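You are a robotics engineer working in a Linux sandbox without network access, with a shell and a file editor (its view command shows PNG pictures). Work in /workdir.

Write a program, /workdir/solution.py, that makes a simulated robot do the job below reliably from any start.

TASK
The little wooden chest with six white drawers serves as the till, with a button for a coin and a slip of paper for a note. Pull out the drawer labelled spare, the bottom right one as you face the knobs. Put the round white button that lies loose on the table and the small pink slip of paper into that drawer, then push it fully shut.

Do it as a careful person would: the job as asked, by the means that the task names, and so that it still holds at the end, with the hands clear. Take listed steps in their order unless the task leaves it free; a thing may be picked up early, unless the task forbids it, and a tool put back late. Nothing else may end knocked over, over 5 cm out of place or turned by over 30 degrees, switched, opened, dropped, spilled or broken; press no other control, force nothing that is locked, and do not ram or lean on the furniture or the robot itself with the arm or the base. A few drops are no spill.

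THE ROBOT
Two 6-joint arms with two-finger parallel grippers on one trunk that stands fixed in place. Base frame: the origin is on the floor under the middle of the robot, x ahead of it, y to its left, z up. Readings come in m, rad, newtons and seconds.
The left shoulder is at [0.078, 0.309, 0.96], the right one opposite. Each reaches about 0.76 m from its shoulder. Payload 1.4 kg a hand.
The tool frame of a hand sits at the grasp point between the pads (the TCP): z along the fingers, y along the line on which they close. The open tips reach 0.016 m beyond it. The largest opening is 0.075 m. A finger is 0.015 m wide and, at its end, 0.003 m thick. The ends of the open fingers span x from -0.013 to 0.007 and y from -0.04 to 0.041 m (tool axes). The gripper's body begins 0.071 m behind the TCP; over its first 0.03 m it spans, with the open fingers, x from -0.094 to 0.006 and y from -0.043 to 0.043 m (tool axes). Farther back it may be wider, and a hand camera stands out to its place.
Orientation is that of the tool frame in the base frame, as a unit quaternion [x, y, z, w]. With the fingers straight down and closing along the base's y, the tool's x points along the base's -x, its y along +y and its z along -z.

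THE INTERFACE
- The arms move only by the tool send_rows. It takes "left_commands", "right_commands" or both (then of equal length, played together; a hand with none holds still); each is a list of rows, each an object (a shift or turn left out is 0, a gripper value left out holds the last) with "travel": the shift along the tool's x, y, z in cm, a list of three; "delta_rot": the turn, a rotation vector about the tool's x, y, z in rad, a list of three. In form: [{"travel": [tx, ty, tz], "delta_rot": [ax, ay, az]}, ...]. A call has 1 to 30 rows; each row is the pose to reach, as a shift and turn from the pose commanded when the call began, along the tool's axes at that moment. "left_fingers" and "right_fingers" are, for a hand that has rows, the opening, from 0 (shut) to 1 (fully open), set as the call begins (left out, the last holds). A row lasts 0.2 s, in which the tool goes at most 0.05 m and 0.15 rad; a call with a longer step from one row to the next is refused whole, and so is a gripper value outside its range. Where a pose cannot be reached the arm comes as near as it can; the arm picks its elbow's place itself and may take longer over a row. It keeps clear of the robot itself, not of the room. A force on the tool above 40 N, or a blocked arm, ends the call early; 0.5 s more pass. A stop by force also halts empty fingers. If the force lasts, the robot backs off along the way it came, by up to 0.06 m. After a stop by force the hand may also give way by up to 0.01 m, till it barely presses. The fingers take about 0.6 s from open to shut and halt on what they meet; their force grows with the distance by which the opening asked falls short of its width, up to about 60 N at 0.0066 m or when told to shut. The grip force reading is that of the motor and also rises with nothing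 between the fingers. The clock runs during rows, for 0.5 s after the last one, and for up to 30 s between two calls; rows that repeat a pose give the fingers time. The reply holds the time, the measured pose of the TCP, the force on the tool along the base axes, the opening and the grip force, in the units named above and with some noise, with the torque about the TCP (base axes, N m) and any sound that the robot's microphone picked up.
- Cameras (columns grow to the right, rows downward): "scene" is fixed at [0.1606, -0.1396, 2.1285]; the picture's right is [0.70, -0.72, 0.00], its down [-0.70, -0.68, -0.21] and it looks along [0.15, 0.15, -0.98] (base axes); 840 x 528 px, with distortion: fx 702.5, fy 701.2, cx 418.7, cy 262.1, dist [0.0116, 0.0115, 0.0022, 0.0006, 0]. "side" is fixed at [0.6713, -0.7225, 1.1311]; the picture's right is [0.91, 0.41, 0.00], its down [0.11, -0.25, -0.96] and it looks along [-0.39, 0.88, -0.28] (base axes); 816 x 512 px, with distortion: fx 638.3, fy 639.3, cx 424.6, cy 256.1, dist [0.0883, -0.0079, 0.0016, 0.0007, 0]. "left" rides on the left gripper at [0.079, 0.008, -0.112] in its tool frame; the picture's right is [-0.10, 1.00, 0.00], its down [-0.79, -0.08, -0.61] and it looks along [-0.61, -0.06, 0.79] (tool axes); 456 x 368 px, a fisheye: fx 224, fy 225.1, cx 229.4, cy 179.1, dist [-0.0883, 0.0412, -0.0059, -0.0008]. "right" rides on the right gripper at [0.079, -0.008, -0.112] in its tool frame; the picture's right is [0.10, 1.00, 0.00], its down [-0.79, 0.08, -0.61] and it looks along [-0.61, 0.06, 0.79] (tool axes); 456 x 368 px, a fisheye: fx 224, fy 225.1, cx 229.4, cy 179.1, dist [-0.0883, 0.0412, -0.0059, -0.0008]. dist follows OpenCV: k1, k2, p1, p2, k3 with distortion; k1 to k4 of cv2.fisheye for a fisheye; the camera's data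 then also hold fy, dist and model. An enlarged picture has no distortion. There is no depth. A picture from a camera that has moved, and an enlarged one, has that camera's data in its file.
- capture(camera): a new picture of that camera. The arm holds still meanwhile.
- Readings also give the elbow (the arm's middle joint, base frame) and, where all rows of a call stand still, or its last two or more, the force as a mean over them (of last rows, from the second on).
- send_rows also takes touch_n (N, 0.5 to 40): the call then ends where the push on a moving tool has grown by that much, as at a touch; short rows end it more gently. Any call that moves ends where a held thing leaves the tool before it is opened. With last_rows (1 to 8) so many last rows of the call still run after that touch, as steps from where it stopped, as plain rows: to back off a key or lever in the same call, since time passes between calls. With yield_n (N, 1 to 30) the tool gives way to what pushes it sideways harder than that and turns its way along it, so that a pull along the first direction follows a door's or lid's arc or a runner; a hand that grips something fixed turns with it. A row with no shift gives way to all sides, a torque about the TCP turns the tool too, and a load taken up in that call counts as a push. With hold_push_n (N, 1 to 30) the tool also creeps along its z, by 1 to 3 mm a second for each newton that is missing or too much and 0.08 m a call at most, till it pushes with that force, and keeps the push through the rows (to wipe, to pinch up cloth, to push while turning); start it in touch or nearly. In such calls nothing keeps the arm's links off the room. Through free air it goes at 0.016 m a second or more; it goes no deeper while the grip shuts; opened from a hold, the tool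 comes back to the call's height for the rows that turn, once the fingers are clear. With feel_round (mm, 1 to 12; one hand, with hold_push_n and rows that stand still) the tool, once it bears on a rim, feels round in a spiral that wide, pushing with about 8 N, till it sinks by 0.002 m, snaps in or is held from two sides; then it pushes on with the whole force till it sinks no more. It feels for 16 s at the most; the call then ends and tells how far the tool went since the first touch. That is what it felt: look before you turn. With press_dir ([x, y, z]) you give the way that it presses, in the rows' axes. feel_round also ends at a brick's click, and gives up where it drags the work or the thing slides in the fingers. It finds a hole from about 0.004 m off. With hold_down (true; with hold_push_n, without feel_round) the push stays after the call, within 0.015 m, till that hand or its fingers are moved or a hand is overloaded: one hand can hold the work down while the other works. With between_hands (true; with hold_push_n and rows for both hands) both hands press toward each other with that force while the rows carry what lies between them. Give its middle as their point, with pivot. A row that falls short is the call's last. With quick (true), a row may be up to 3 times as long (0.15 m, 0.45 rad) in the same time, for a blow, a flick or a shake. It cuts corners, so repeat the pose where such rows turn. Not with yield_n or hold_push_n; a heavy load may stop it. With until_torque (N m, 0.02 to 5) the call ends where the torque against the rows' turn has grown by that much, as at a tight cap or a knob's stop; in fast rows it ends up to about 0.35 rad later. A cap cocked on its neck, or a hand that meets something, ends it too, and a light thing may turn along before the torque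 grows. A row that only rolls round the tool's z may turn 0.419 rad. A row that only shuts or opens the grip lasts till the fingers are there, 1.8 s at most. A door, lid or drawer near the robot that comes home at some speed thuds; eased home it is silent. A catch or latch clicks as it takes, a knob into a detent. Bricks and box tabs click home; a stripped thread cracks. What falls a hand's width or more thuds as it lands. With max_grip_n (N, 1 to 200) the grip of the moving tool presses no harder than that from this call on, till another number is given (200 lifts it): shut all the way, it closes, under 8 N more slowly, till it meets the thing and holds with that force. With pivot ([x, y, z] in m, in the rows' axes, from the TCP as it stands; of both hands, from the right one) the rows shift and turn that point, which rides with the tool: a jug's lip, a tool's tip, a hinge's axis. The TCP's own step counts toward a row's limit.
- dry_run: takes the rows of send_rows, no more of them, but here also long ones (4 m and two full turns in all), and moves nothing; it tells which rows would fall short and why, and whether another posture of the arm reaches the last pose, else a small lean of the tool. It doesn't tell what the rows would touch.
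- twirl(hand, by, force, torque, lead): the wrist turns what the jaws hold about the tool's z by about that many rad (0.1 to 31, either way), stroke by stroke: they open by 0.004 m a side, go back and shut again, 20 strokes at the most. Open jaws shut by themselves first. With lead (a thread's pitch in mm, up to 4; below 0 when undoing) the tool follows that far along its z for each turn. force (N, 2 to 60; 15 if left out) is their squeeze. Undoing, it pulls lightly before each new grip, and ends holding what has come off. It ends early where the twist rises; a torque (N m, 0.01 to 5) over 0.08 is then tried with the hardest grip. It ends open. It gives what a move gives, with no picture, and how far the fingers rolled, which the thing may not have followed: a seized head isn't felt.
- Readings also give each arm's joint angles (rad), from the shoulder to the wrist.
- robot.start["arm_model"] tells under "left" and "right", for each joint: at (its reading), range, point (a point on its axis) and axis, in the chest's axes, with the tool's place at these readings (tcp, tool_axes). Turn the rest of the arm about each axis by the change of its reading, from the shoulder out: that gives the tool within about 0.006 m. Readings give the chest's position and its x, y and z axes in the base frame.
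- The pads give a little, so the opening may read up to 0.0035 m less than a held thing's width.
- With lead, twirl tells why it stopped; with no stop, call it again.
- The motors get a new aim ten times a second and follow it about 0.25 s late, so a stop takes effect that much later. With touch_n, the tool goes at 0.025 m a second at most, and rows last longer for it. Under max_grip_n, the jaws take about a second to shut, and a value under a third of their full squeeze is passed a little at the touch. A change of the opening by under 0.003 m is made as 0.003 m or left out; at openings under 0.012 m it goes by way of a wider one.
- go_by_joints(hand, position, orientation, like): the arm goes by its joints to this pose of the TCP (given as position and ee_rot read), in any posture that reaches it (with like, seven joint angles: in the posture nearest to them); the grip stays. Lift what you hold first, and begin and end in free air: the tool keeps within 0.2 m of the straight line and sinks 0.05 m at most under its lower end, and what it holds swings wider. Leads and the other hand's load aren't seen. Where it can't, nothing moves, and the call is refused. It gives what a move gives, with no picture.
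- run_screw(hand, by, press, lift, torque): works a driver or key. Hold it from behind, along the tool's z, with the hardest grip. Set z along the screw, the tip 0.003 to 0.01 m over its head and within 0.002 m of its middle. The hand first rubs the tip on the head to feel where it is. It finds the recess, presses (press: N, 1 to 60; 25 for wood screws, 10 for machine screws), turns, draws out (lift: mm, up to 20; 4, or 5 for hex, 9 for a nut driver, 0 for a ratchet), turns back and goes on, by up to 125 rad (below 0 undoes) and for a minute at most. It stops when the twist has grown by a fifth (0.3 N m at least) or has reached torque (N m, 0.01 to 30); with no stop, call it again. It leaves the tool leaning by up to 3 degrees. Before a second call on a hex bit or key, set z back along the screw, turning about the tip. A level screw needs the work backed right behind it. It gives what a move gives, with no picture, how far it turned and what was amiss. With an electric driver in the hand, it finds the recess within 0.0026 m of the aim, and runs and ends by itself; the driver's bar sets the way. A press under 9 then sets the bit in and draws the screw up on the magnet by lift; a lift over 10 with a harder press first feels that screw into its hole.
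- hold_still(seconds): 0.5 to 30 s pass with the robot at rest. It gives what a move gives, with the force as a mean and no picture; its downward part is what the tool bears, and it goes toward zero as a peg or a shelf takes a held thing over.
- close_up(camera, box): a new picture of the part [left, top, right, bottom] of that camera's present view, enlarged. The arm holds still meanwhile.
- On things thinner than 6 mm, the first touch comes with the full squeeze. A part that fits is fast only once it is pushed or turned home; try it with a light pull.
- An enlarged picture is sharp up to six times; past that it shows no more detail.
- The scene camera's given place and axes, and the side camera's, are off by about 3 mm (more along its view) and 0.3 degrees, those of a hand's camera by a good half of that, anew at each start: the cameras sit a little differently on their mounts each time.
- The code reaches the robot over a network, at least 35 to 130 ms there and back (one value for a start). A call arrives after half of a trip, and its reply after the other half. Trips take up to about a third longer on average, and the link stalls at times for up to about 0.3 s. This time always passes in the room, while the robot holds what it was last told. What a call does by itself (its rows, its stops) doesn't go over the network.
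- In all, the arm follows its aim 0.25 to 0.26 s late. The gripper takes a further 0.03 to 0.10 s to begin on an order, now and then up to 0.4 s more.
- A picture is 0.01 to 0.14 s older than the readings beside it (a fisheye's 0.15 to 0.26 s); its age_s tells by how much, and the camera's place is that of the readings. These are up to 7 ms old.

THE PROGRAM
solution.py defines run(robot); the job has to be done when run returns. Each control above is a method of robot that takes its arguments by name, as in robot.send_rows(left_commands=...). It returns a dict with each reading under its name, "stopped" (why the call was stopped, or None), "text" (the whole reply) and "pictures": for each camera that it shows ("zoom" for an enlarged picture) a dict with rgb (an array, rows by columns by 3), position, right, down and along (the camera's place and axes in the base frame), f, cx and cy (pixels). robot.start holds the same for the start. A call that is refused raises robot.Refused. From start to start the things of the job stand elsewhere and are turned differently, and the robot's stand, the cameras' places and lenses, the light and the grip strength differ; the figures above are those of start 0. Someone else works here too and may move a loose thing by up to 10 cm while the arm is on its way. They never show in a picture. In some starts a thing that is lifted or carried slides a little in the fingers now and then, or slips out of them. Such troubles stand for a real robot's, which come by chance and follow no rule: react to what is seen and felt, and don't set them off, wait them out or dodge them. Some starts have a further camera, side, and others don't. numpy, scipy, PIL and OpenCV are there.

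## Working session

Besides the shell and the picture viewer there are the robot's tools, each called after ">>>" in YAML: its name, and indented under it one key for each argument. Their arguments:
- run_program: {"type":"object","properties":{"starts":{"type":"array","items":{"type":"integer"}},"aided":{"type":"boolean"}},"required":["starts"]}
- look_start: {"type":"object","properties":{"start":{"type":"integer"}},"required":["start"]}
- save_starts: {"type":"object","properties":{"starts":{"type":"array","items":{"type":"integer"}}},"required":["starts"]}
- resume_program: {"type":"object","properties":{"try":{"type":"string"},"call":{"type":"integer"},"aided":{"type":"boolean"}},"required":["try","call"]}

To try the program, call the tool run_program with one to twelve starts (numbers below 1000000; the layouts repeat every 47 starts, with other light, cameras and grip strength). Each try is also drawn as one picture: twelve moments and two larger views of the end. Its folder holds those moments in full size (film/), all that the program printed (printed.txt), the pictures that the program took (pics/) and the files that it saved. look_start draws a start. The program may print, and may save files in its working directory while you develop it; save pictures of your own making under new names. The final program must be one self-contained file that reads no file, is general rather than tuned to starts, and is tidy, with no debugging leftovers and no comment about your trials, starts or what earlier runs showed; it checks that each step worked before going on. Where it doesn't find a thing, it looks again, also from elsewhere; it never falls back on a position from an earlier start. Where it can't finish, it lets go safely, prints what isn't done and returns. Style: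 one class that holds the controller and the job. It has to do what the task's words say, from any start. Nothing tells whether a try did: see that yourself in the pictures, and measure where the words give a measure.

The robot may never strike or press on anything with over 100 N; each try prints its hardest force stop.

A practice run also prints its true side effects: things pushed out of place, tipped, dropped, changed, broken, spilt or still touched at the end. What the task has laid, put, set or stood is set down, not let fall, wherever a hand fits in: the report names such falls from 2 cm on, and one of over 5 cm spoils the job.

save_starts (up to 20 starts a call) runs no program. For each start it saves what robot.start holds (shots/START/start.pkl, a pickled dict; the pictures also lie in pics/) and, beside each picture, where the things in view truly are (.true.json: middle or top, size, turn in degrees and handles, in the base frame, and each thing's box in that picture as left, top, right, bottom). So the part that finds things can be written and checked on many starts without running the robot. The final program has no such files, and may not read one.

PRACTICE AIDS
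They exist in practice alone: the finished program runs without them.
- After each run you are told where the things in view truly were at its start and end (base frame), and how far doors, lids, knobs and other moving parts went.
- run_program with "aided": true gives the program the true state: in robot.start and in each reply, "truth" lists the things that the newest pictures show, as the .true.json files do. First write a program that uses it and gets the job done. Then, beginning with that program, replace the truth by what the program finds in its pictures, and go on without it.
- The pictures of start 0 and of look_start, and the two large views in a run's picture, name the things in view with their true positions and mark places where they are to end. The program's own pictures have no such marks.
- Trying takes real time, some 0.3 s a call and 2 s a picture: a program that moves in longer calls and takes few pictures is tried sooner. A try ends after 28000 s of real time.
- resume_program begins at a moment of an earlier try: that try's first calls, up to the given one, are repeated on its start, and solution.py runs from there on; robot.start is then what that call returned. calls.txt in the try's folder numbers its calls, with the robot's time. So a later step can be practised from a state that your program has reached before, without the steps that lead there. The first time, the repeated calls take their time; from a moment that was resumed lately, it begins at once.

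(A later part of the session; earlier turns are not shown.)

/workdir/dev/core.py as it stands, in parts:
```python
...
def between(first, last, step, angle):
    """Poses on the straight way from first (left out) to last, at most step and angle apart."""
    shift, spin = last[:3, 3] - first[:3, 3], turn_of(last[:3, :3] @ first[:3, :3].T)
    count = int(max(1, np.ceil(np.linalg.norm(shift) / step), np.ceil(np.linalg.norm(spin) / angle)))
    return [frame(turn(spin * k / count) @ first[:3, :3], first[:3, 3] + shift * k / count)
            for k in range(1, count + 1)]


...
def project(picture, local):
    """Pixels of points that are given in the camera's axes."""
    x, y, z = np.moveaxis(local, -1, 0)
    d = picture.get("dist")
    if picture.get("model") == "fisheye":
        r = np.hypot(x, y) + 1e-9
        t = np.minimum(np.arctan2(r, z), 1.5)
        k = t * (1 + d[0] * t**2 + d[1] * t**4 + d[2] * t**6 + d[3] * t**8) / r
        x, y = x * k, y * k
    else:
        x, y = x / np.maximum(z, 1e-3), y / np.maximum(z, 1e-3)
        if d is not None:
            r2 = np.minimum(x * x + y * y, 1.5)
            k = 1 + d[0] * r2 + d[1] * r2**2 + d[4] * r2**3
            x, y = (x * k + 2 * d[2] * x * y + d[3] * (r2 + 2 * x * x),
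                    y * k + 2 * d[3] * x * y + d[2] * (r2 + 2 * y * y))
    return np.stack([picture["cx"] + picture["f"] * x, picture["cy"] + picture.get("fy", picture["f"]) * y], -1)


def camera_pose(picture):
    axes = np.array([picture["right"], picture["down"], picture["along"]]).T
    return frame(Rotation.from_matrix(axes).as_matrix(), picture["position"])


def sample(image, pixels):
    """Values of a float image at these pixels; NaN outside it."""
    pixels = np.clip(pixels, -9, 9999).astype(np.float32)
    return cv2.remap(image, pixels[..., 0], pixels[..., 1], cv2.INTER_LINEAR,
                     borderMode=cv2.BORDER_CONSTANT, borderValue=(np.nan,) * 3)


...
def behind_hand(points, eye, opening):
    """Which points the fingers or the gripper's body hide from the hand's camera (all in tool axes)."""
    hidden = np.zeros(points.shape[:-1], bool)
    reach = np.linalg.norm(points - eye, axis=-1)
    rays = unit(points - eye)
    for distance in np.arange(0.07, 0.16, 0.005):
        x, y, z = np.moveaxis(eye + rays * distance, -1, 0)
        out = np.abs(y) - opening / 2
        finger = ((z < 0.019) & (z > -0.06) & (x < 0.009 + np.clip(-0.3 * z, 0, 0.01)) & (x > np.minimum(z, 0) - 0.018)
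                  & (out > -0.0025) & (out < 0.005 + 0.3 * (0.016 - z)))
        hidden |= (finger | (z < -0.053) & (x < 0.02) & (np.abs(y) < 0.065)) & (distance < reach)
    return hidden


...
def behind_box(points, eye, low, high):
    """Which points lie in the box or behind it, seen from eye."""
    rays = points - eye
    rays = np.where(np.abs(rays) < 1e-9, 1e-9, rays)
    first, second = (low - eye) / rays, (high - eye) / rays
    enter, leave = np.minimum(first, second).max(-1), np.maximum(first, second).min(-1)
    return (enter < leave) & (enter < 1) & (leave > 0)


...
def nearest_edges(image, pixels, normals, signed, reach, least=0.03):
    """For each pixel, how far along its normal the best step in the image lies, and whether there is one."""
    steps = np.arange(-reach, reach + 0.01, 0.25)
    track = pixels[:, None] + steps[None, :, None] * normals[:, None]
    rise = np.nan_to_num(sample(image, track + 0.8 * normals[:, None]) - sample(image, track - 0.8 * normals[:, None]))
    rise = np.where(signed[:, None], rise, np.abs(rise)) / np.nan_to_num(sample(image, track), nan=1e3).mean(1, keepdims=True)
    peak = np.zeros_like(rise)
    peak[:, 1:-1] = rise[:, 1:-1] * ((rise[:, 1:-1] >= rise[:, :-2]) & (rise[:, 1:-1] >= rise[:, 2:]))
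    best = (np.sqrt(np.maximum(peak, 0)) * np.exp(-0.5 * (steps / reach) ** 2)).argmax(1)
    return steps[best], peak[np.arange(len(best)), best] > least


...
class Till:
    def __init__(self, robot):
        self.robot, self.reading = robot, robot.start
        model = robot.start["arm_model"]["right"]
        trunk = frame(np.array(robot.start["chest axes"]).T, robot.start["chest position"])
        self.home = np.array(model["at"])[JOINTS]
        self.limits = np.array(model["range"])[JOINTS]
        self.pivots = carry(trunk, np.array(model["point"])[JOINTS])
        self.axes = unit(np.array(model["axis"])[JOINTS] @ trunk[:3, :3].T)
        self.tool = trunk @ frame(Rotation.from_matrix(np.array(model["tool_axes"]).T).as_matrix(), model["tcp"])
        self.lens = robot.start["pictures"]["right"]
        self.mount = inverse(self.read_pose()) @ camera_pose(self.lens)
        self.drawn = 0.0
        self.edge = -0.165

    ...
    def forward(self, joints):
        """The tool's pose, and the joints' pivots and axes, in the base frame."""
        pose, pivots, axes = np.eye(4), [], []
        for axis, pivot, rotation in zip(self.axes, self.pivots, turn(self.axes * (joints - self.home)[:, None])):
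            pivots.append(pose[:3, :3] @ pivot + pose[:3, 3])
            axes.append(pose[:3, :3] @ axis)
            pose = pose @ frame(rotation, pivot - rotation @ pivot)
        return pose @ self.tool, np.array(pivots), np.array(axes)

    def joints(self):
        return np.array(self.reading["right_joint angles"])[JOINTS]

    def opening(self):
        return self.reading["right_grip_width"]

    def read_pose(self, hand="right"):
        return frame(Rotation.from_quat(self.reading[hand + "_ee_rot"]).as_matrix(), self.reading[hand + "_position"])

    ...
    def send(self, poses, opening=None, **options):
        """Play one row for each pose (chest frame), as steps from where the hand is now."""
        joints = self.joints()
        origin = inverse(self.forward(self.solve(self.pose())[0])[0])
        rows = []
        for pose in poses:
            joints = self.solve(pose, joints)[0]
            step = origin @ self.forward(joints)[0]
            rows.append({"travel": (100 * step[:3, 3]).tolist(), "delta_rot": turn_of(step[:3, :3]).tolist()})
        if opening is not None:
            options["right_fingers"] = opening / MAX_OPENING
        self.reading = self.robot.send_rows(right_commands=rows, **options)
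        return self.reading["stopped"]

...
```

```bash
cd /workdir && cp dev/core.py dev/core_v1.py
cat > dev/till.py <<'E'
"""Put the loose white button and the pink slip into the chest's spare drawer, and push it shut.

The right hand does the work. Poses are kept in the chest's frame: its origin is on the table under
the middle of the spare drawer's front, x to the right, y into the chest, z up. The arm's readings
are corrected by matching the chest's outlines in the pictures of the hand's camera.
"""
import functools
import itertools

import cv2
import numpy as np
from scipy.spatial.transform import Rotation

X, Y, Z = np.eye(3)

# The things of the job (m).
TABLE_Z = 0.76
CASE_LO, CASE_HI = np.array([-0.263, 0.0, 0.0]), np.array([0.055, 0.13, 0.118])
COLUMNS, ROWS = (0.0, -0.104, -0.208), (0.0, 0.056)
FACE_HALF, FACE_Y, FACE_LO, FACE_HI = 0.048, -0.0046, 0.0076, 0.0558
KNOB, KNOB_RADII = np.array([0.0, -0.0188, 0.0253]), np.array([0.0079, 0.0058, 0.0079])
INNER_HALF, WALL_TOP, FLOOR_Z, DRAWN_OUT = 0.043, 0.052, 0.010, 0.094
BUTTON, SLIP = "button", "slip"
BUTTON_RADIUS, SLIP_HALF = 0.011, np.array([0.025, 0.015])
THICKNESS = {BUTTON: 0.004, SLIP: 0.0005}
OVERHANG = 0.018

# The robot.
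BEAM_LO, BEAM_HI = np.array([-0.08, -0.435, 0.795]), np.array([0.167, 0.435, 0.87])
JOINTS = [0, 1, 3, 4, 5, 6]
MAX_OPENING = 0.075
TIP = np.array([0.0, 0.0, 0.016])
FINGER_PROFILE = np.array([(-0.0334, 0.0, -0.0223), (-0.0075, 0.0, 0.0156), (0.006, 0.0, 0.0156),
                           (0.006, 0.0026, 0.0156), (0.006, 0.0073, -0.011), (0.006, 0.0194, -0.04)])

# Expected errors: of the camera's mount; of the six joints and the chest's place; the joints' play.
MOUNT_SD = np.array([0.003, 0.003, 0.003, 0.0017, 0.0017, 0.0035])
OFFSET_SD = np.r_[np.radians([1.0, 1.3, 1.6, 3.0, 2.5, 3.5]), 0.012, 0.012, 0.007, np.radians(2.0)]
PLAY_SD = np.radians([0.25, 0.25, 0.3, 0.5, 0.5, 0.6])


# ---------------------------------------------------------------- geometry

def turn(vector):
    return Rotation.from_rotvec(vector).as_matrix()


def turn_of(matrix):
    return Rotation.from_matrix(matrix).as_rotvec()


def frame(rotation=np.eye(3), origin=(0.0, 0.0, 0.0)):
    pose = np.eye(4)
    pose[:3, :3], pose[:3, 3] = rotation, origin
    return pose


def inverse(pose):
    return frame(pose[:3, :3].T, -pose[:3, :3].T @ pose[:3, 3])


def carry(pose, points):
    return np.asarray(points) @ pose[:3, :3].T + pose[:3, 3]


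def shifted(pose, by):
    return frame(pose[:3, :3], pose[:3, 3] + by)


def nudged(pose, change):
    """The pose after a turn and a shift (six numbers) in its own axes."""
    return pose @ frame(turn(change[:3]), change[3:])


def unit(vectors):
    return vectors / (np.linalg.norm(vectors, axis=-1, keepdims=True) + 1e-12)


def between(first, last, step, angle=0.11):
    """Poses on the straight way from first (left out) to last, at most step and angle apart."""
    shift, spin = last[:3, 3] - first[:3, 3], turn_of(last[:3, :3] @ first[:3, :3].T)
    count = int(max(1, np.ceil(np.linalg.norm(shift) / step), np.ceil(np.linalg.norm(spin) / angle)))
    return [frame(turn(spin * k / count) @ first[:3, :3], first[:3, 3] + shift * k / count)
            for k in range(1, count + 1)]


def through(poses, step, angle=0.11):
    """Poses along the straight legs that join these, the first one left out."""
    return [pose for first, last in zip(poses, poses[1:]) for pose in between(first, last, step, angle)]


def hand_pose(tips, heading, pitch, roll=0.0, lean=0.0):
    """The pose with the fingertips at tips. In degrees: the fingers swing from straight down by
    pitch toward heading (90 is toward the chest), lean to its left, and roll about their length."""
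    heading, pitch, roll, lean = np.radians([heading, pitch, roll, lean])
    rotation = turn(Z * heading) @ turn(X * lean) @ turn(-Y * pitch) @ np.diag([-1.0, 1.0, -1.0]) @ turn(Z * roll)
    return frame(rotation, np.asarray(tips, float) - rotation @ TIP)


def touch_pose(point, heading, pitch, lean=0.0):
    """As hand_pose, with the lowest edge of the fingertips at the point."""
    pose = hand_pose(point, heading, pitch, 0.0, lean)
    return shifted(pose, -0.006 * np.sign(pitch) * pose[:3, 0])


@functools.lru_cache
def hand_points(opening):
    """Points on the right hand's surface, in tool axes."""
    points = []
    depths = (0.016, 0.008, 0.0, -0.01, -0.02, -0.03, -0.04, -0.05, -0.06)
    backs = (-0.006, -0.014, -0.02, -0.028, -0.037, -0.046, -0.058, -0.088, -0.097)
    for z, back in zip(depths, backs):
        outer = opening / 2 + np.interp(-z, (-0.016, 0.01, 0.053), (0.003, 0.0085, 0.026))
        points += [(x, y, z) for x in np.linspace(back, 0.006, 3 + int(-back / 0.012)) for y in (-outer, outer)]
        points += [(x, y * opening, z) for x in (back, 0.006) for y in ((-0.5, 0.5) if z >= 0 else (-0.5, 0.0, 0.5))]
    for z, half in ((-0.06, opening / 2 + 0.027), (-0.073, max(0.043, opening / 2 + 0.027)), (-0.092, 0.043)):
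        points += [(x, y, z) for x in np.linspace(-0.097, 0.006, 7) for y in np.linspace(-half, half, 6)]
    points += [(-0.044 + 0.03 * np.cos(a), 0.03 * np.sin(a), z)
               for a in np.arange(8) * np.pi / 4 for z in (-0.12, -0.15, -0.18)]
    points += [(x, -0.008, -0.116) for x in (0.0, 0.02, 0.04, 0.06)]
    points += [(x, y, z) for x, z in ((0.071, -0.119), (0.09, -0.103), (0.103, -0.122), (0.085, -0.138))
               for y in (-0.021, 0.005)]
    return np.array(points)


@functools.lru_cache
def chest_boxes(drawn):
    """Low and high corners of boxes round the spare drawer's knob, the case, the other knobs and
    the spare drawer's walls."""
    boxes = []
    for x, z in itertools.product(COLUMNS, ROWS):
        centre = KNOB + (x, -drawn if x == z == 0 else 0.0, z)
        boxes.append((centre - KNOB_RADII, centre + (KNOB_RADII[0], FACE_Y - KNOB[1], KNOB_RADII[2])))
    boxes += [(CASE_LO + Y * FACE_Y, CASE_HI),
              ((-FACE_HALF, FACE_Y - drawn, 0.0), (FACE_HALF, 0.003 - drawn, FACE_HI)),
              ((-FACE_HALF, -drawn, 0.0), (-INNER_HALF, 0.01, WALL_TOP)),
              ((INNER_HALF, -drawn, 0.0), (FACE_HALF, 0.01, WALL_TOP))]
    return np.array(boxes)


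def box_distance(points, boxes):
    """The least distance of any point from any box; below zero inside one."""
    boxes = np.asarray(boxes)
    outside = np.maximum(boxes[:, None, 0] - points, points - boxes[:, None, 1])
    return (np.linalg.norm(np.maximum(outside, 0), axis=-1) + np.minimum(outside.max(-1), 0)).min()


def behind_box(points, eye, low, high):
    """Which points lie in the box or behind it, seen from eye."""
    rays = points - eye
    rays = np.where(np.abs(rays) < 1e-9, 1e-9, rays)
    first, second = (low - eye) / rays, (high - eye) / rays
    enter, leave = np.minimum(first, second).max(-1), np.maximum(first, second).min(-1)
    return (enter < leave) & (enter < 1) & (leave > 0)


def behind_hand(points, eye, opening):
    """Which points the fingers or the gripper's body hide from the hand's camera (all in tool axes)."""
    hidden = np.zeros(points.shape[:-1], bool)
    reach = np.linalg.norm(points - eye, axis=-1)
    rays = unit(points - eye)
    for distance in np.arange(0.07, 0.16, 0.005):
        x, y, z = np.moveaxis(eye + rays * distance, -1, 0)
        out = np.abs(y) - opening / 2
        finger = ((z < 0.019) & (z > -0.06) & (x < 0.009 + np.clip(-0.3 * z, 0, 0.01)) & (x > np.minimum(z, 0) - 0.018)
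                  & (out > -0.0025) & (out < 0.005 + 0.3 * (0.016 - z)))
        hidden |= (finger | (z < -0.053) & (x < 0.02) & (np.abs(y) < 0.065)) & (distance < reach)
    return hidden


# ---------------------------------------------------------------- outlines
# An outline is an array with a row for each point: its place, the edge's direction there, and the
# direction toward the edge's lighter side (zero where that depends on the light).

def straight_edge(first, last, lighter, step=0.006):
    first, last = np.array(first, float), np.array(last, float)
    count = max(2, int(np.linalg.norm(last - first) / step))
    return [(first + (last - first) * (k + 0.5) / count, unit(last - first), lighter) for k in range(count)]


def finger_outline(opening):
    edges = []
    for side in (-1, 1):
        corners = (FINGER_PROFILE + Y * opening / 2) * (1, side, 1)
        for first, last, lighter in zip(corners, corners[1:], (-side * Y, -side * Y, Z, side * Y, side * Y)):
            edges += straight_edge(first, last, lighter, 0.0025)
    return np.array(edges)


def drawer_outline(eye, place):
    """The face and the knob of the drawer that is shifted by place from the shut spare one."""
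    eye, near = eye - place, FACE_HALF - 0.003
    edges = straight_edge((-near, FACE_Y, FACE_LO), (near, FACE_Y, FACE_LO), Z)
    if place[2] == 0 or eye[2] < FACE_HI + 0.03:
        edges += straight_edge((-near, FACE_Y, FACE_HI), (near, FACE_Y, FACE_HI), -Z)
    for side in (-1, 1):
        x = side * FACE_HALF
        y = FACE_Y if (eye[0] - x) * side < 0 else 0.0
        edges += straight_edge((x, y, FACE_LO + 0.002), (x, y, FACE_HI - 0.002), -side * X, 0.004)
    view = unit((eye - KNOB) / KNOB_RADII)
    across = unit(np.cross(view, Z))
    upward = np.cross(view, across)
    for angle in np.arange(12) * np.pi / 6:
        radius = (across * np.cos(angle) + upward * np.sin(angle)) * KNOB_RADII
        point = KNOB + radius
        x, _, z = point + (point - eye) * (FACE_Y - point[1]) / (point[1] - eye[1])
        if FACE_LO + 0.002 < z < FACE_HI - 0.003 and abs(x) < near and np.hypot(x, z - KNOB[2]) > 0.005:
            edges.append((point, unit((upward * np.cos(angle) - across * np.sin(angle)) * KNOB_RADII), unit(radius)))
    return [(point + place, along, lighter) for point, along, lighter in edges]


def chest_outline(eye, drawn):
    """The edges of the chest that show from eye, apart from those of the spare drawer."""
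    edges = []
    for x, z in list(itertools.product(COLUMNS, ROWS))[1:]:
        edges += drawer_outline(eye, np.array([x, 0.0, z]))
    (left, _, _), (right, back, top) = CASE_LO, CASE_HI
    if eye[2] > top + 0.015:
        edges += straight_edge((left, 0, top), (right, 0, top), Y)
    if eye[2] > top + 0.04:
        edges += straight_edge((left, back, top), (right, back, top), 0 * Y, 0.01)
        if eye[0] < right - 0.01:
            edges += straight_edge((right, 0, top), (right, back, top), 0 * X)
    if eye[0] > right + 0.025:
        edges += straight_edge((right, 0, 0), (right, back, 0), Z, 0.004)
        edges += straight_edge((right, back, 0), (right, back, top), 0 * Y)
    edges = np.array(edges)
    if drawn == 0:
        return np.concatenate([edges, drawer_outline(eye, np.zeros(3))])
    return edges[~behind_box(edges[:, 0], eye, (-0.052, -drawn - 0.026, 0.004), (0.052, -0.003, 0.057))]


def flat_outline(thing, angle):
    """Points on the rim of the button or the slip as it lies, and the outward directions there."""
    if thing == BUTTON:
        angles = np.arange(24) * np.pi / 12
        outward = np.c_[np.cos(angles), np.sin(angles)]
        return outward * BUTTON_RADIUS, outward
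    rim = [((side, along), (side, 0)) for side in (-1, 1) for along in np.linspace(-0.7, 0.7, 5)]
    rim += [((along, side), (0, side)) for side in (-1, 1) for along in np.linspace(-0.82, 0.82, 7)]
    rim, spin = np.array(rim), turn(Z * angle)[:2, :2]
    return (rim[:, 0] * SLIP_HALF) @ spin.T, rim[:, 1] @ spin.T


# ---------------------------------------------------------------- pictures

def camera_pose(picture):
    axes = np.array([picture["right"], picture["down"], picture["along"]]).T
    return frame(Rotation.from_matrix(axes).as_matrix(), picture["position"])


def project(picture, local):
    """Pixels of points that are given in the camera's axes."""
    x, y, z = np.moveaxis(local, -1, 0)
    d = picture.get("dist")
    if picture.get("model") == "fisheye":
        r = np.hypot(x, y) + 1e-9
        t = np.minimum(np.arctan2(r, z), 1.5)
        k = t * (1 + d[0] * t**2 + d[1] * t**4 + d[2] * t**6 + d[3] * t**8) / r
        x, y = x * k, y * k
    else:
        x, y = x / np.maximum(z, 1e-3), y / np.maximum(z, 1e-3)
        if d is not None:
            r2 = np.minimum(x * x + y * y, 1.5)
            k = 1 + d[0] * r2 + d[1] * r2**2 + d[4] * r2**3
            x, y = (x * k + 2 * d[2] * x * y + d[3] * (r2 + 2 * x * x),
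                    y * k + 2 * d[3] * x * y + d[2] * (r2 + 2 * y * y))
    return np.stack([picture["cx"] + picture["f"] * x, picture["cy"] + picture.get("fy", picture["f"]) * y], -1)


def sample(image, pixels):
    """Values of a float image at these pixels; NaN outside it."""
    pixels = np.clip(pixels, -9, 9999).astype(np.float32)
    return cv2.remap(image, pixels[..., 0], pixels[..., 1], cv2.INTER_LINEAR,
                     borderMode=cv2.BORDER_CONSTANT, borderValue=(np.nan,) * 3)


def lightness(picture, weights, blur):
    return cv2.GaussianBlur(picture["rgb"].astype(np.float32) @ np.float32(weights) + 10, (0, 0), blur)


def colours_at(picture, camera, points, blur=0.6):
    """Logarithms of red, green and blue at these points."""
    image = cv2.GaussianBlur(picture["rgb"].astype(np.float32), (0, 0), blur)
    return np.log(sample(image, project(picture, carry(inverse(camera), points))) + 12)


def level_grid(low, high, z, cell):
    x, y = np.meshgrid(np.arange(low[0], high[0], cell), np.arange(low[1], high[1], cell))
    return np.stack([x, y, np.full_like(x, z)], -1)


def outline_in_picture(picture, camera, outline):
    """An outline's pixels, its normals toward the lighter side, and where that side is known."""
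    points, along, lighter = outline.transpose(1, 0, 2)
    view = inverse(camera)
    pixels = project(picture, carry(view, points))
    along = unit(project(picture, carry(view, points + 1e-3 * along)) - pixels)
    normals = np.c_[-along[:, 1], along[:, 0]]
    side = ((project(picture, carry(view, points + 1e-3 * lighter)) - pixels) * normals).sum(1)
    return pixels, normals * np.where(side < 0, -1, 1)[:, None], lighter.any(1)


def edge_strength(image, pixels, reach, signed):
    """How well the image rises from pixels - reach to pixels + reach, at most 1."""
    high, low = sample(image, pixels + reach), sample(image, pixels - reach)
    rise = np.nan_to_num(10 * (high - low) / (high + low))
    return np.clip(np.where(signed, rise, 0.5 * np.abs(rise)), -1, 1)


def nearest_edges(image, pixels, normals, signed, reach):
    """For each pixel, how far along its normal the best step in the image lies, and whether there is one."""
    steps = np.arange(-reach, reach + 0.01, 0.25)
    track = pixels[:, None] + steps[None, :, None] * normals[:, None]
    rise = np.nan_to_num(sample(image, track + 0.8 * normals[:, None]) - sample(image, track - 0.8 * normals[:, None]))
    level = np.nan_to_num(sample(image, track), nan=1e3).mean(1, keepdims=True)
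    rise = np.where(signed[:, None], rise, np.abs(rise)) / level
    peak = np.zeros_like(rise)
    peak[:, 1:-1] = rise[:, 1:-1] * ((rise[:, 1:-1] >= rise[:, :-2]) & (rise[:, 1:-1] >= rise[:, 2:]))
    best = (np.sqrt(np.maximum(peak, 0)) * np.exp(-0.5 * (steps / reach) ** 2)).argmax(1)
    return steps[best], peak[np.arange(len(best)), best] > 0.03


def fit_outline(picture, weights, outline, camera, prior, change):
    """Refine a guess at the camera's error, so that the outline falls on the picture's edges.
    Returns the share of the outline that does, the error and its spread."""
    stiffness, nudges = np.linalg.inv(prior), 1e-5 * np.eye(6)[:, None]
    per_mm = picture["f"] * 1e-3 / np.median(carry(inverse(camera), outline[:, 0])[:, 2])
    for reach in (5.0, 4.0, 3.0, 2.0, 1.5, 1.5):
        image, moved = lightness(picture, weights, max(0.8, 0.2 * reach * per_mm)), nudged(camera, change)
        pixels, normals, signed = outline_in_picture(picture, moved, outline)
        misses, found = nearest_edges(image, pixels, normals, signed, reach * per_mm + 1)
        local = carry(inverse(moved), outline[:, 0])
        drift = project(picture, local - np.cross(nudges[..., :3], local) - nudges[..., 3:]) - pixels
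        rates = (drift * normals).sum(-1).T / 1e-5
        noise, step = max(0.5, 0.25 * reach * per_mm), np.zeros(6)
        for _ in range(6):
            left = misses - rates @ step
            trust = found / (noise**2 + left**2) / 8
            normal = rates.T @ (rates * trust[:, None]) + stiffness
            step = np.linalg.solve(normal, rates.T @ (trust * misses) - stiffness @ change)
        change = change + step
    return (found & (np.abs(left) < max(1.0, 0.8 * per_mm))).mean(), change, np.linalg.inv(normal)


def rough_camera_errors(picture, outline, camera, prior):
    """A few good guesses at the camera's error, by a random search that narrows down."""
    local = carry(inverse(camera), outline[:, 0])
    per_mm = picture["f"] * 1e-3 / np.median(local[:, 2])
    _, normals, signed = outline_in_picture(picture, camera, outline)
    random = np.random.default_rng(0)
    guesses, spread = np.zeros((1, 6)), 1.5 * prior
    for width, best in ((4.0, 400), (3.0, 100), (2.0, 40), (1.5, 5)):
        guesses = np.repeat(guesses, 4000 // len(guesses), 0) + random.multivariate_normal(np.zeros(6), spread, 4000)
        image = lightness(picture, (0, 0.25, 1), max(1.0, 0.6 * width * per_mm))
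        pixels = project(picture, local - np.cross(guesses[:, None, :3], local) - guesses[:, None, 3:])
        scores = edge_strength(image, pixels, width * per_mm * normals, signed).mean(1)
        guesses, spread = guesses[np.argsort(-scores)[:best]], prior * (width / 14) ** 2
    return guesses


def chest_in_picture(picture):
    """Find the chest's top in a fixed camera's picture: a smooth oblong with an edge all round.
    Returns how well it fits, and x, y and yaw of the chest's frame, with the knobs toward the robot."""
    cell, half = 0.003, 0.6
    length, width = np.round((CASE_HI - CASE_LO)[:2] / cell).astype(int).tolist()
    grid = level_grid((-half, -half), (half, half), 0.0, cell)
    middle = np.array([0.42, 0.0, TABLE_Z + CASE_HI[2]])
    top, found = colours_at(picture, camera_pose(picture), grid + middle), []

    def edges(view, along, apart):
        step = np.nan_to_num(np.roll(view, -1, 0) - np.roll(view, 1, 0))
        strength = cv2.blur(np.minimum(5 * np.linalg.norm(cv2.blur(step, (9, 1)), axis=2), 1), (along - 8, 1))
        return np.roll(strength, apart // 2, 0) + np.roll(strength, -(apart // 2), 0)

    for yaw in np.radians(np.arange(-179.0, 0.0, 2.0)):
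        spin = cv2.getRotationMatrix2D((half / cell, half / cell), np.degrees(yaw), 1)
        view = cv2.warpAffine(top, spin, top.shape[1::-1], borderValue=(np.nan,) * 3)
        rough = sum(weight * np.linalg.norm(np.roll(view, 1, axis) - np.roll(view, -1, axis), axis=2)
                    for axis, weight in ((0, 1.7), (1, 3.3)))
        rough = cv2.blur(np.minimum(np.nan_to_num(rough, nan=1), 1), (length - 8, width - 8))
        score = 0.3 * edges(view, length, width) + 0.2 * edges(view.transpose(1, 0, 2), width, length).T - 0.7 * rough
        score = cv2.GaussianBlur(score, (0, 0), 0.6) * (np.linalg.norm(grid, axis=2) < 0.35)
        place = middle + turn(Z * yaw) @ (grid.reshape(-1, 3)[score.argmax()] - (CASE_LO + CASE_HI) / 2)
        found.append((score.max(), place[0], place[1], yaw))
    return max(found)


def match_flat(view, thing, angles, cell, reach):
    """The best place of a thing that is lighter than its ground, in a plan view of log colours.
    Returns how much of its rim shows, its row and column, and its angle."""
    pad = int((np.linalg.norm(SLIP_HALF) + reach) / cell) + 1
    padded = np.pad(view, ((pad, pad), (pad, pad), (0, 0)), constant_values=np.nan).transpose(2, 0, 1).copy()
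    height, width = view.shape[:2]

    def window(offset):
        column, row = pad + np.round(offset / cell).astype(int)
        return padded[:, row:row + height, column:column + width]

    found = []
    for angle in angles:
        points, outward = flat_outline(thing, angle)
        rises = np.array([(window(point - reach * normal) - window(point + reach * normal)).max(0)
                          for point, normal in zip(points, outward)])
        score = np.nansum(np.tanh(rises / 0.25), 0) / np.maximum(np.isfinite(rises).sum(0), 0.7 * len(points))
        score = cv2.GaussianBlur(score, (0, 0), 0.35 * reach / cell)
        found.append((score.max(), *np.unravel_index(score.argmax(), score.shape), angle))
    return max(found)


class Till:
    """The controller of the right arm, and the job."""

    def __init__(self, robot):
        self.robot, self.reading = robot, robot.start
        model = robot.start["arm_model"]["right"]
        trunk = frame(np.array(robot.start["chest axes"]).T, robot.start["chest position"])
        self.home = np.array(model["at"])[JOINTS]
        self.limits = np.array(model["range"])[JOINTS]
        self.pivots = carry(trunk, np.array(model["point"])[JOINTS])
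        self.axes = unit(np.array(model["axis"])[JOINTS] @ trunk[:3, :3].T)
        self.tool = trunk @ frame(Rotation.from_matrix(np.array(model["tool_axes"]).T).as_matrix(), model["tcp"])
        self.lens = robot.start["pictures"]["right"]
        self.mount = inverse(self.read_pose()) @ camera_pose(self.lens)
        self.aim = self.read_pose()
        self.state = self.spread = self.seen_at = None
        self.drawn = 0.0
        self.edge = -1.0
        self.load = np.zeros((0, 3))
        self.spots = {}

    # ------------------------------------------------------------ the arm's model

    def joints(self):
        return np.array(self.reading["right_joint angles"])[JOINTS]

    def opening(self):
        return self.reading["right_grip_width"]

    def read_pose(self, hand="right"):
        return frame(Rotation.from_quat(self.reading[hand + "_ee_rot"]).as_matrix(), self.reading[hand + "_position"])

    def forward(self, joints):
        """The tool's pose, and the joints' pivots and axes, in the base frame."""
        pose, pivots, axes = np.eye(4), [], []
        for axis, pivot, rotation in zip(self.axes, self.pivots, turn(self.axes * (joints - self.home)[:, None])):
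            pivots.append(pose[:3, :3] @ pivot + pose[:3, 3])
            axes.append(pose[:3, :3] @ axis)
            pose = pose @ frame(rotation, pivot - rotation @ pivot)
        return pose @ self.tool, np.array(pivots), np.array(axes)

    def reset_calibration(self, x, y, yaw):
        """The state holds six joint offsets, the chest's x, y, z and yaw, and the play of the six joints."""
        self.state = np.r_[np.zeros(6), x, y, TABLE_Z, yaw, np.zeros(6)]
        self.spread = np.diag(np.r_[OFFSET_SD, PLAY_SD] ** 2)
        self.seen_at = self.joints()

    def chest(self, state=None):
        state = self.state if state is None else state
        return frame(turn(Z * state[9]), state[6:9])

    def fading(self, joints):
        """What is left of the play that was last seen, once the arm has moved to these joints."""
        return np.exp(-np.linalg.norm(joints - self.seen_at) / 0.5)

    def true_joints(self, joints, state=None):
        state = self.state if state is None else state
        return joints + state[:6] + state[10:] * self.fading(joints)

    def pose(self, state=None):
        """Where the right hand truly is."""
        joints = self.joints()
        error = self.forward(self.true_joints(joints, state))[0] @ inverse(self.forward(joints)[0])
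        return inverse(self.chest(state)) @ error @ self.read_pose()

    def tips(self):
        return carry(self.pose(), TIP)

    def solve(self, goal, joints):
        """The joint readings near these that put the hand at goal, and how far they fall short."""
        goal = self.chest() @ goal
        for _ in range(30):
            pose, pivots, axes = self.forward(self.true_joints(joints))
            error = np.r_[goal[:3, 3] - pose[:3, 3], 0.2 * turn_of(goal[:3, :3] @ pose[:3, :3].T)]
            if np.linalg.norm(error) < 5e-5:
                break
            jacobian = np.vstack([np.cross(axes, pose[:3, 3] - pivots).T, 0.2 * axes.T])
            step = jacobian.T @ np.linalg.solve(jacobian @ jacobian.T + 1e-4 * np.eye(6), error)
            joints = np.clip(joints + step * min(1, 0.5 / np.abs(step).max()), *self.limits.T)
        return joints, np.linalg.norm(error)

    def within_reach(self, poses, spare=0.07):
        """Whether the arm takes all these poses with some spare angle, and its wrist off the robot's beam."""
        joints = self.home
        for pose in poses:
            joints, short = self.solve(pose, joints)
            if short > 5e-4 or np.any(np.abs(self.limits - joints[:, None]) < spare) \
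                    or box_distance(self.forward(joints)[1][3:], [(BEAM_LO, BEAM_HI)]) < 0.065:
                return False
        return True

    def clearance(self, poses, opening, boxes=None):
        """How far the hand and its load stay from the chest, the table and the robot's beam."""
        hand = hand_points(round(opening, 3))
        boxes = chest_boxes(self.drawn) if boxes is None else boxes
        points = np.array([carry(pose, np.r_[hand, self.load]) for pose in poses])
        body = points[:, :len(hand)][:, hand[:, 2] < -0.025].reshape(-1, 3)
        points = points.reshape(-1, 3)
        return min(box_distance(points, boxes), box_distance(body, [((-1, self.edge, -0.04), (1, 1, 0))]),
                   box_distance(carry(self.chest(), points), [(BEAM_LO, BEAM_HI)]) - 0.008)

    def roomiest(self, ways, opening, enough, least, boxes=None):
        """Of these lists of poses, the first within reach that has enough clearance, or else the one
        with the most. None where even that is under least."""
        tight = []
        for way in ways:
            room = self.clearance(way, opening, boxes)
            if room >= enough and self.within_reach(way):
                return way
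            if least <= room < enough:
                tight.append((room, way))
        tight.sort(key=lambda entry: -entry[0])
        return next((way for _, way in tight if self.within_reach(way)), None)

    # ------------------------------------------------------------ moving

    def play(self, hand, steps, **options):
        rows = [{"travel": (100 * step[:3, 3]).tolist(), "delta_rot": turn_of(step[:3, :3]).tolist()} for step in steps]
        self.reading = self.robot.send_rows(**{hand + "_commands": rows}, **options)
        return self.reading["stopped"]

    def send(self, poses, opening=None, **options):
        """Play a row for each pose, as steps from where the hand is. Returns why it stopped, if it did."""
        joints = self.solve(self.pose(), self.joints())[0]
        origin, steps = inverse(self.forward(joints)[0]), []
        for pose in poses:
            joints = self.solve(pose, joints)[0]
            steps.append(origin @ self.forward(joints)[0])
        if opening is not None:
            options["right_fingers"] = opening / MAX_OPENING
        stopped = self.play("right", steps, **options)
        self.aim = self.read_pose() if stopped else self.aim @ steps[-1]
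        return stopped

    def glide(self, goal, step=0.025, **options):
        poses = between(self.pose(), goal, step)
        while len(poses) > 30:
            stopped = self.send(poses[:30], **options)
            if stopped:
                return stopped
            poses = between(self.pose(), goal, step)
        return self.send(poses, **options)

    def settle(self, goal, within=0.001):
        """In free air, correct for the joints' sag and friction till the hand is at the goal."""
        for _ in range(4):
            miss = inverse(self.pose()) @ goal
            if np.linalg.norm(miss[:3, 3]) < within and np.linalg.norm(turn_of(miss[:3, :3])) < 15 * within:
                break
            self.glide(goal)
        self.aim = self.read_pose()

    def strain(self):
        """Since the hand settled: the pose that it would spring to if nothing held it back."""
        return self.pose() @ inverse(self.read_pose()) @ self.aim

    def relax(self, by):
        """Move off a contact by this much, and let go of the strain in the soft joints first."""
        here = self.pose()
        eased = shifted(here @ inverse(self.strain()) @ here, 0)
        self.send(between(here, eased, 0.008) + between(eased, shifted(eased, by), 0.008))

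    def grip(self, opening, **options):
        return self.send([self.pose()] * 3, opening, **options)

    def travel(self, goal, opening=None):
        """Go to a pose in free air, as low as clears the chest."""
        start = self.pose()
        width = max(self.opening(), opening or 0.0)
        ends = min(0.016, self.clearance([start, goal], width)) - 0.001
        routes = []
        for height in (0.0, 0.05, 0.08, 0.11, 0.15, 0.19):
            raised = [shifted(pose, Z * max(0.0, height - carry(pose, TIP)[2])) for pose in (start, goal)]
            poses = through([start, *raised, goal], 0.015)
            if self.within_reach(poses[2::3], 0.0):
                routes.append((min(ends, self.clearance(poses, width)), -height, [*raised, goal]))
                if routes[-1][0] == ends:
                    break
        if not routes:
            raise RuntimeError("a place is out of the arm's reach")
        last = start
        for pose in max(routes, key=lambda route: route[:2])[2]:
            if not np.allclose(pose, last, atol=1e-3):
                stopped = self.glide(pose, opening=opening)
                if stopped:
                    return stopped
            last = pose
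        if opening is not None and abs(self.opening() - opening) > 0.003:
            self.grip(opening)
        return None

    def swing_aside(self, hand, place):
        """Move a hand at its height, without any calibration, to a place (x, y) in the base frame."""
        here = self.read_pose(hand)
        goal = frame(here[:3, :3], (*place, here[2, 3]))
        self.play(hand, [inverse(here) @ pose for pose in between(here, goal, 0.03)])

    # ------------------------------------------------------------ seeing

    def camera(self, state=None):
        return self.pose(state) @ self.mount

    def zoom(self, points, margin):
        """An enlarged picture of the hand's camera round these points."""
        pixels = project(self.lens, carry(inverse(self.camera()), points))
        height, width = self.lens["rgb"].shape[:2]
        low = np.clip(pixels.min(0) - margin, (30, 5), (width - 90, height - 65))
        high = np.clip(pixels.max(0) + margin, low + 60, (width - 30, height - 5))
        return self.robot.close_up(camera="right", box=[int(v) for v in (*low, *high)])["pictures"]["zoom"]

    def fit_fingers(self, picture):
        """Correct the camera's place on the hand by where the fingers show in its picture."""
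        outline, prior = finger_outline(self.opening()), np.diag(MOUNT_SD**2)
        share, change, _ = max((fit_outline(picture, (1, 0, 0), outline, self.mount, prior, np.r_[0, 0, 0, x, y, 0])
                                for x in (-0.002, 0.002) for y in (-0.002, 0.002)), key=lambda fit: fit[0])
        if share > 0.6:
            self.mount = nudged(self.mount, change)
        return share > 0.6

    def in_sight(self, picture, camera, outline):
        """The part of an outline that lies in the picture and is not behind the hand."""
        local = carry(inverse(camera), outline[:, 0])
        pixels = project(picture, local)
        return outline[~behind_hand(carry(self.mount, local), self.mount[:3, 3], self.opening()) & (local[:, 2] > 0.03)
                       & (pixels > 4).all(1) & (pixels < np.array(picture["rgb"].shape[1::-1]) - 5).all(1)]

    def take_bearings(self):
        """Match the chest's outlines in the hand's camera, and update the calibration (a Kalman filter)."""
        keep = np.r_[np.ones(10), np.full(6, self.fading(self.joints()))]
        self.state, self.seen_at = self.state * keep, self.joints()
        self.spread = self.spread * np.outer(keep, keep) + np.diag((1 - keep**2) * np.r_[OFFSET_SD, PLAY_SD] ** 2)
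        camera = self.camera()
        changes = [inverse(camera) @ self.camera(self.state + step) for step in 1e-5 * np.eye(16)]
        slopes = np.array([np.r_[turn_of(change[:3, :3]), change[:3, 3]] for change in changes]).T / 1e-5
        prior = slopes @ self.spread @ slopes.T
        corners = list(itertools.product((CASE_LO[0], CASE_HI[0]), (-0.02, 0.05), (0.0, CASE_HI[2])))
        picture = self.zoom(corners, 8 + 2 * self.lens["f"] * np.sqrt(prior[0, 0] + prior[1, 1]))
        share, change, spread = self.match_chest(picture, camera, prior)
        if share < 0.55:
            return False
        gain, goal = self.spread @ slopes.T @ np.linalg.inv(prior), nudged(camera, change)
        for _ in range(3):
            miss = inverse(self.camera()) @ goal
            self.state = self.state + gain @ np.r_[turn_of(miss[:3, :3]), miss[:3, 3]]
        self.spread = self.spread - gain @ (prior - spread) @ gain.T
        return True

    def match_chest(self, picture, camera, prior):
        """The best fit of the chest's outline: the share of it found, the camera's error and its spread."""
        def outline_for(change):
            moved = nudged(camera, change)
            return self.in_sight(picture, moved, chest_outline(moved[:3, 3], self.drawn))

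        best = (0.0, np.zeros(6), prior)
        outline = outline_for(best[1])
        if len(outline) >= 60:
            for guess in rough_camera_errors(picture, outline, camera, prior):
                outline = outline_for(guess)
                if len(outline) >= 60:
                    fit = fit_outline(picture, (0, 0.25, 1), outline, camera, prior, guess)
                    best = max(best, fit, key=lambda fit: fit[0])
        return best

    def chest_may_have_moved(self):
        self.spread = self.spread + np.diag(np.r_[np.zeros(6), 0.003, 0.003, 0.0, 0.012, np.zeros(6)] ** 2)

    def plan_view(self, picture, low, high, z, cell):
        """A level patch as the hand's camera sees it: its points, and log colours with NaN where hidden."""
        grid, camera = level_grid(low, high, z, cell), self.camera()
        per_cell = picture["f"] * cell / np.linalg.norm(grid.mean((0, 1)) - camera[:3, 3])
        view = colours_at(picture, camera, grid, max(0.5, 0.4 * per_cell))
        hidden = behind_hand(carry(inverse(self.pose()), grid), self.mount[:3, 3], self.opening())
        for box_low, box_high in chest_boxes(self.drawn):
            hidden |= behind_box(grid, camera[:3, 3], box_low - 0.001, box_high + 0.001)
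        if z < FLOOR_Z:
            hidden |= behind_box(grid, camera[:3, 3], (-FACE_HALF, -self.drawn, 0.0), (FACE_HALF, 0.01, WALL_TOP))
        view[hidden] = np.nan
        return grid, view

    def match_thing(self, thing, picture, low, high, ground, cell, reach, angles):
        """The spot (x, y, angle) where the thing shows within these bounds, or None."""
        grid, view = self.plan_view(picture, low, high, ground + THICKNESS[thing], cell)
        score, row, column, angle = match_flat(view, thing, angles if thing == SLIP else [0.0], cell, reach)
        inside = np.linalg.norm(grid - grid[row, column], axis=2) < 0.009
        red, green, blue = np.nan_to_num(view[inside]).mean(0)
        pink = red + blue - 2 * green > 0.03
        if score < 0.6 or pink != (thing == SLIP):
            return None
        return np.r_[grid[row, column, :2], angle % np.pi]

    def look_at(self, thing, spot, ground=0.0):
        """Measure a thing that should lie near the spot in an enlarged picture; None if it is not there."""
        half = 0.03 if thing == BUTTON else 0.048
        low, high = spot[:2] - half, spot[:2] + half
        picture = self.zoom([(x, y, ground) for x in (low[0], high[0]) for y in (low[1], high[1])], 3)
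        spot = self.match_thing(thing, picture, low, high, ground, 0.001, 0.002, np.radians(np.arange(0, 180, 6)))
        if spot is None:
            return None
        angles = spot[2] + np.radians(np.arange(-4.5, 5, 1.5))
        return self.match_thing(thing, picture, spot[:2] - half + 0.012, spot[:2] + half - 0.012, ground, 0.0004, 0.0012, angles)

    def measure_edge(self, picture, x, low, high):
        """How clearly the table's front edge shows near x, for each y in steps from low to high."""
        _, view = self.plan_view(picture, (x - 0.08, low - 0.002), (x + 0.08, high + 0.002), 0.0, 0.0005)
        step = np.nan_to_num(view[6:] - view[:-6])
        strength = np.tanh(np.linalg.norm(cv2.blur(step, (40, 1)), axis=2) / 0.4)
        rows, columns = np.indices(strength.shape, np.float32)
        lines = [np.nan_to_num(sample(strength, np.stack([columns, rows + slope * (columns - columns.mean())], -1))).mean(1)
                 for slope in np.linspace(-0.04, 0.04, 9)]
        return low - 0.0005 + 0.0005 * np.arange(len(strength)), np.max(lines, 0)

    def measure_drawer(self):
        """How far the spare drawer stands out, by its face and knob; None where they do not show."""
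        camera = self.camera()
        picture = self.zoom(list(itertools.product((-0.05, 0.05), (-0.125, 0.0), (0.0, 0.06))), 5)
        per_mm = picture["f"] * 1e-3 / np.linalg.norm(camera[:3, 3] - KNOB)
        image, found = lightness(picture, (0, 0.25, 1), max(0.8, 0.5 * per_mm)), []
        for drawn in np.arange(-0.003, 0.1, 0.0005):
            outline = self.in_sight(picture, camera, np.array(drawer_outline(camera[:3, 3], -Y * drawn)))
            if len(outline) > 25:
                pixels, normals, signed = outline_in_picture(picture, camera, outline)
                found.append((edge_strength(image, pixels[None], per_mm * normals, signed).mean(), drawn))
        score, drawn = max(found, default=(0.0, None))
        return drawn if score > 0.35 else None
E
```

```text
(no output)
```

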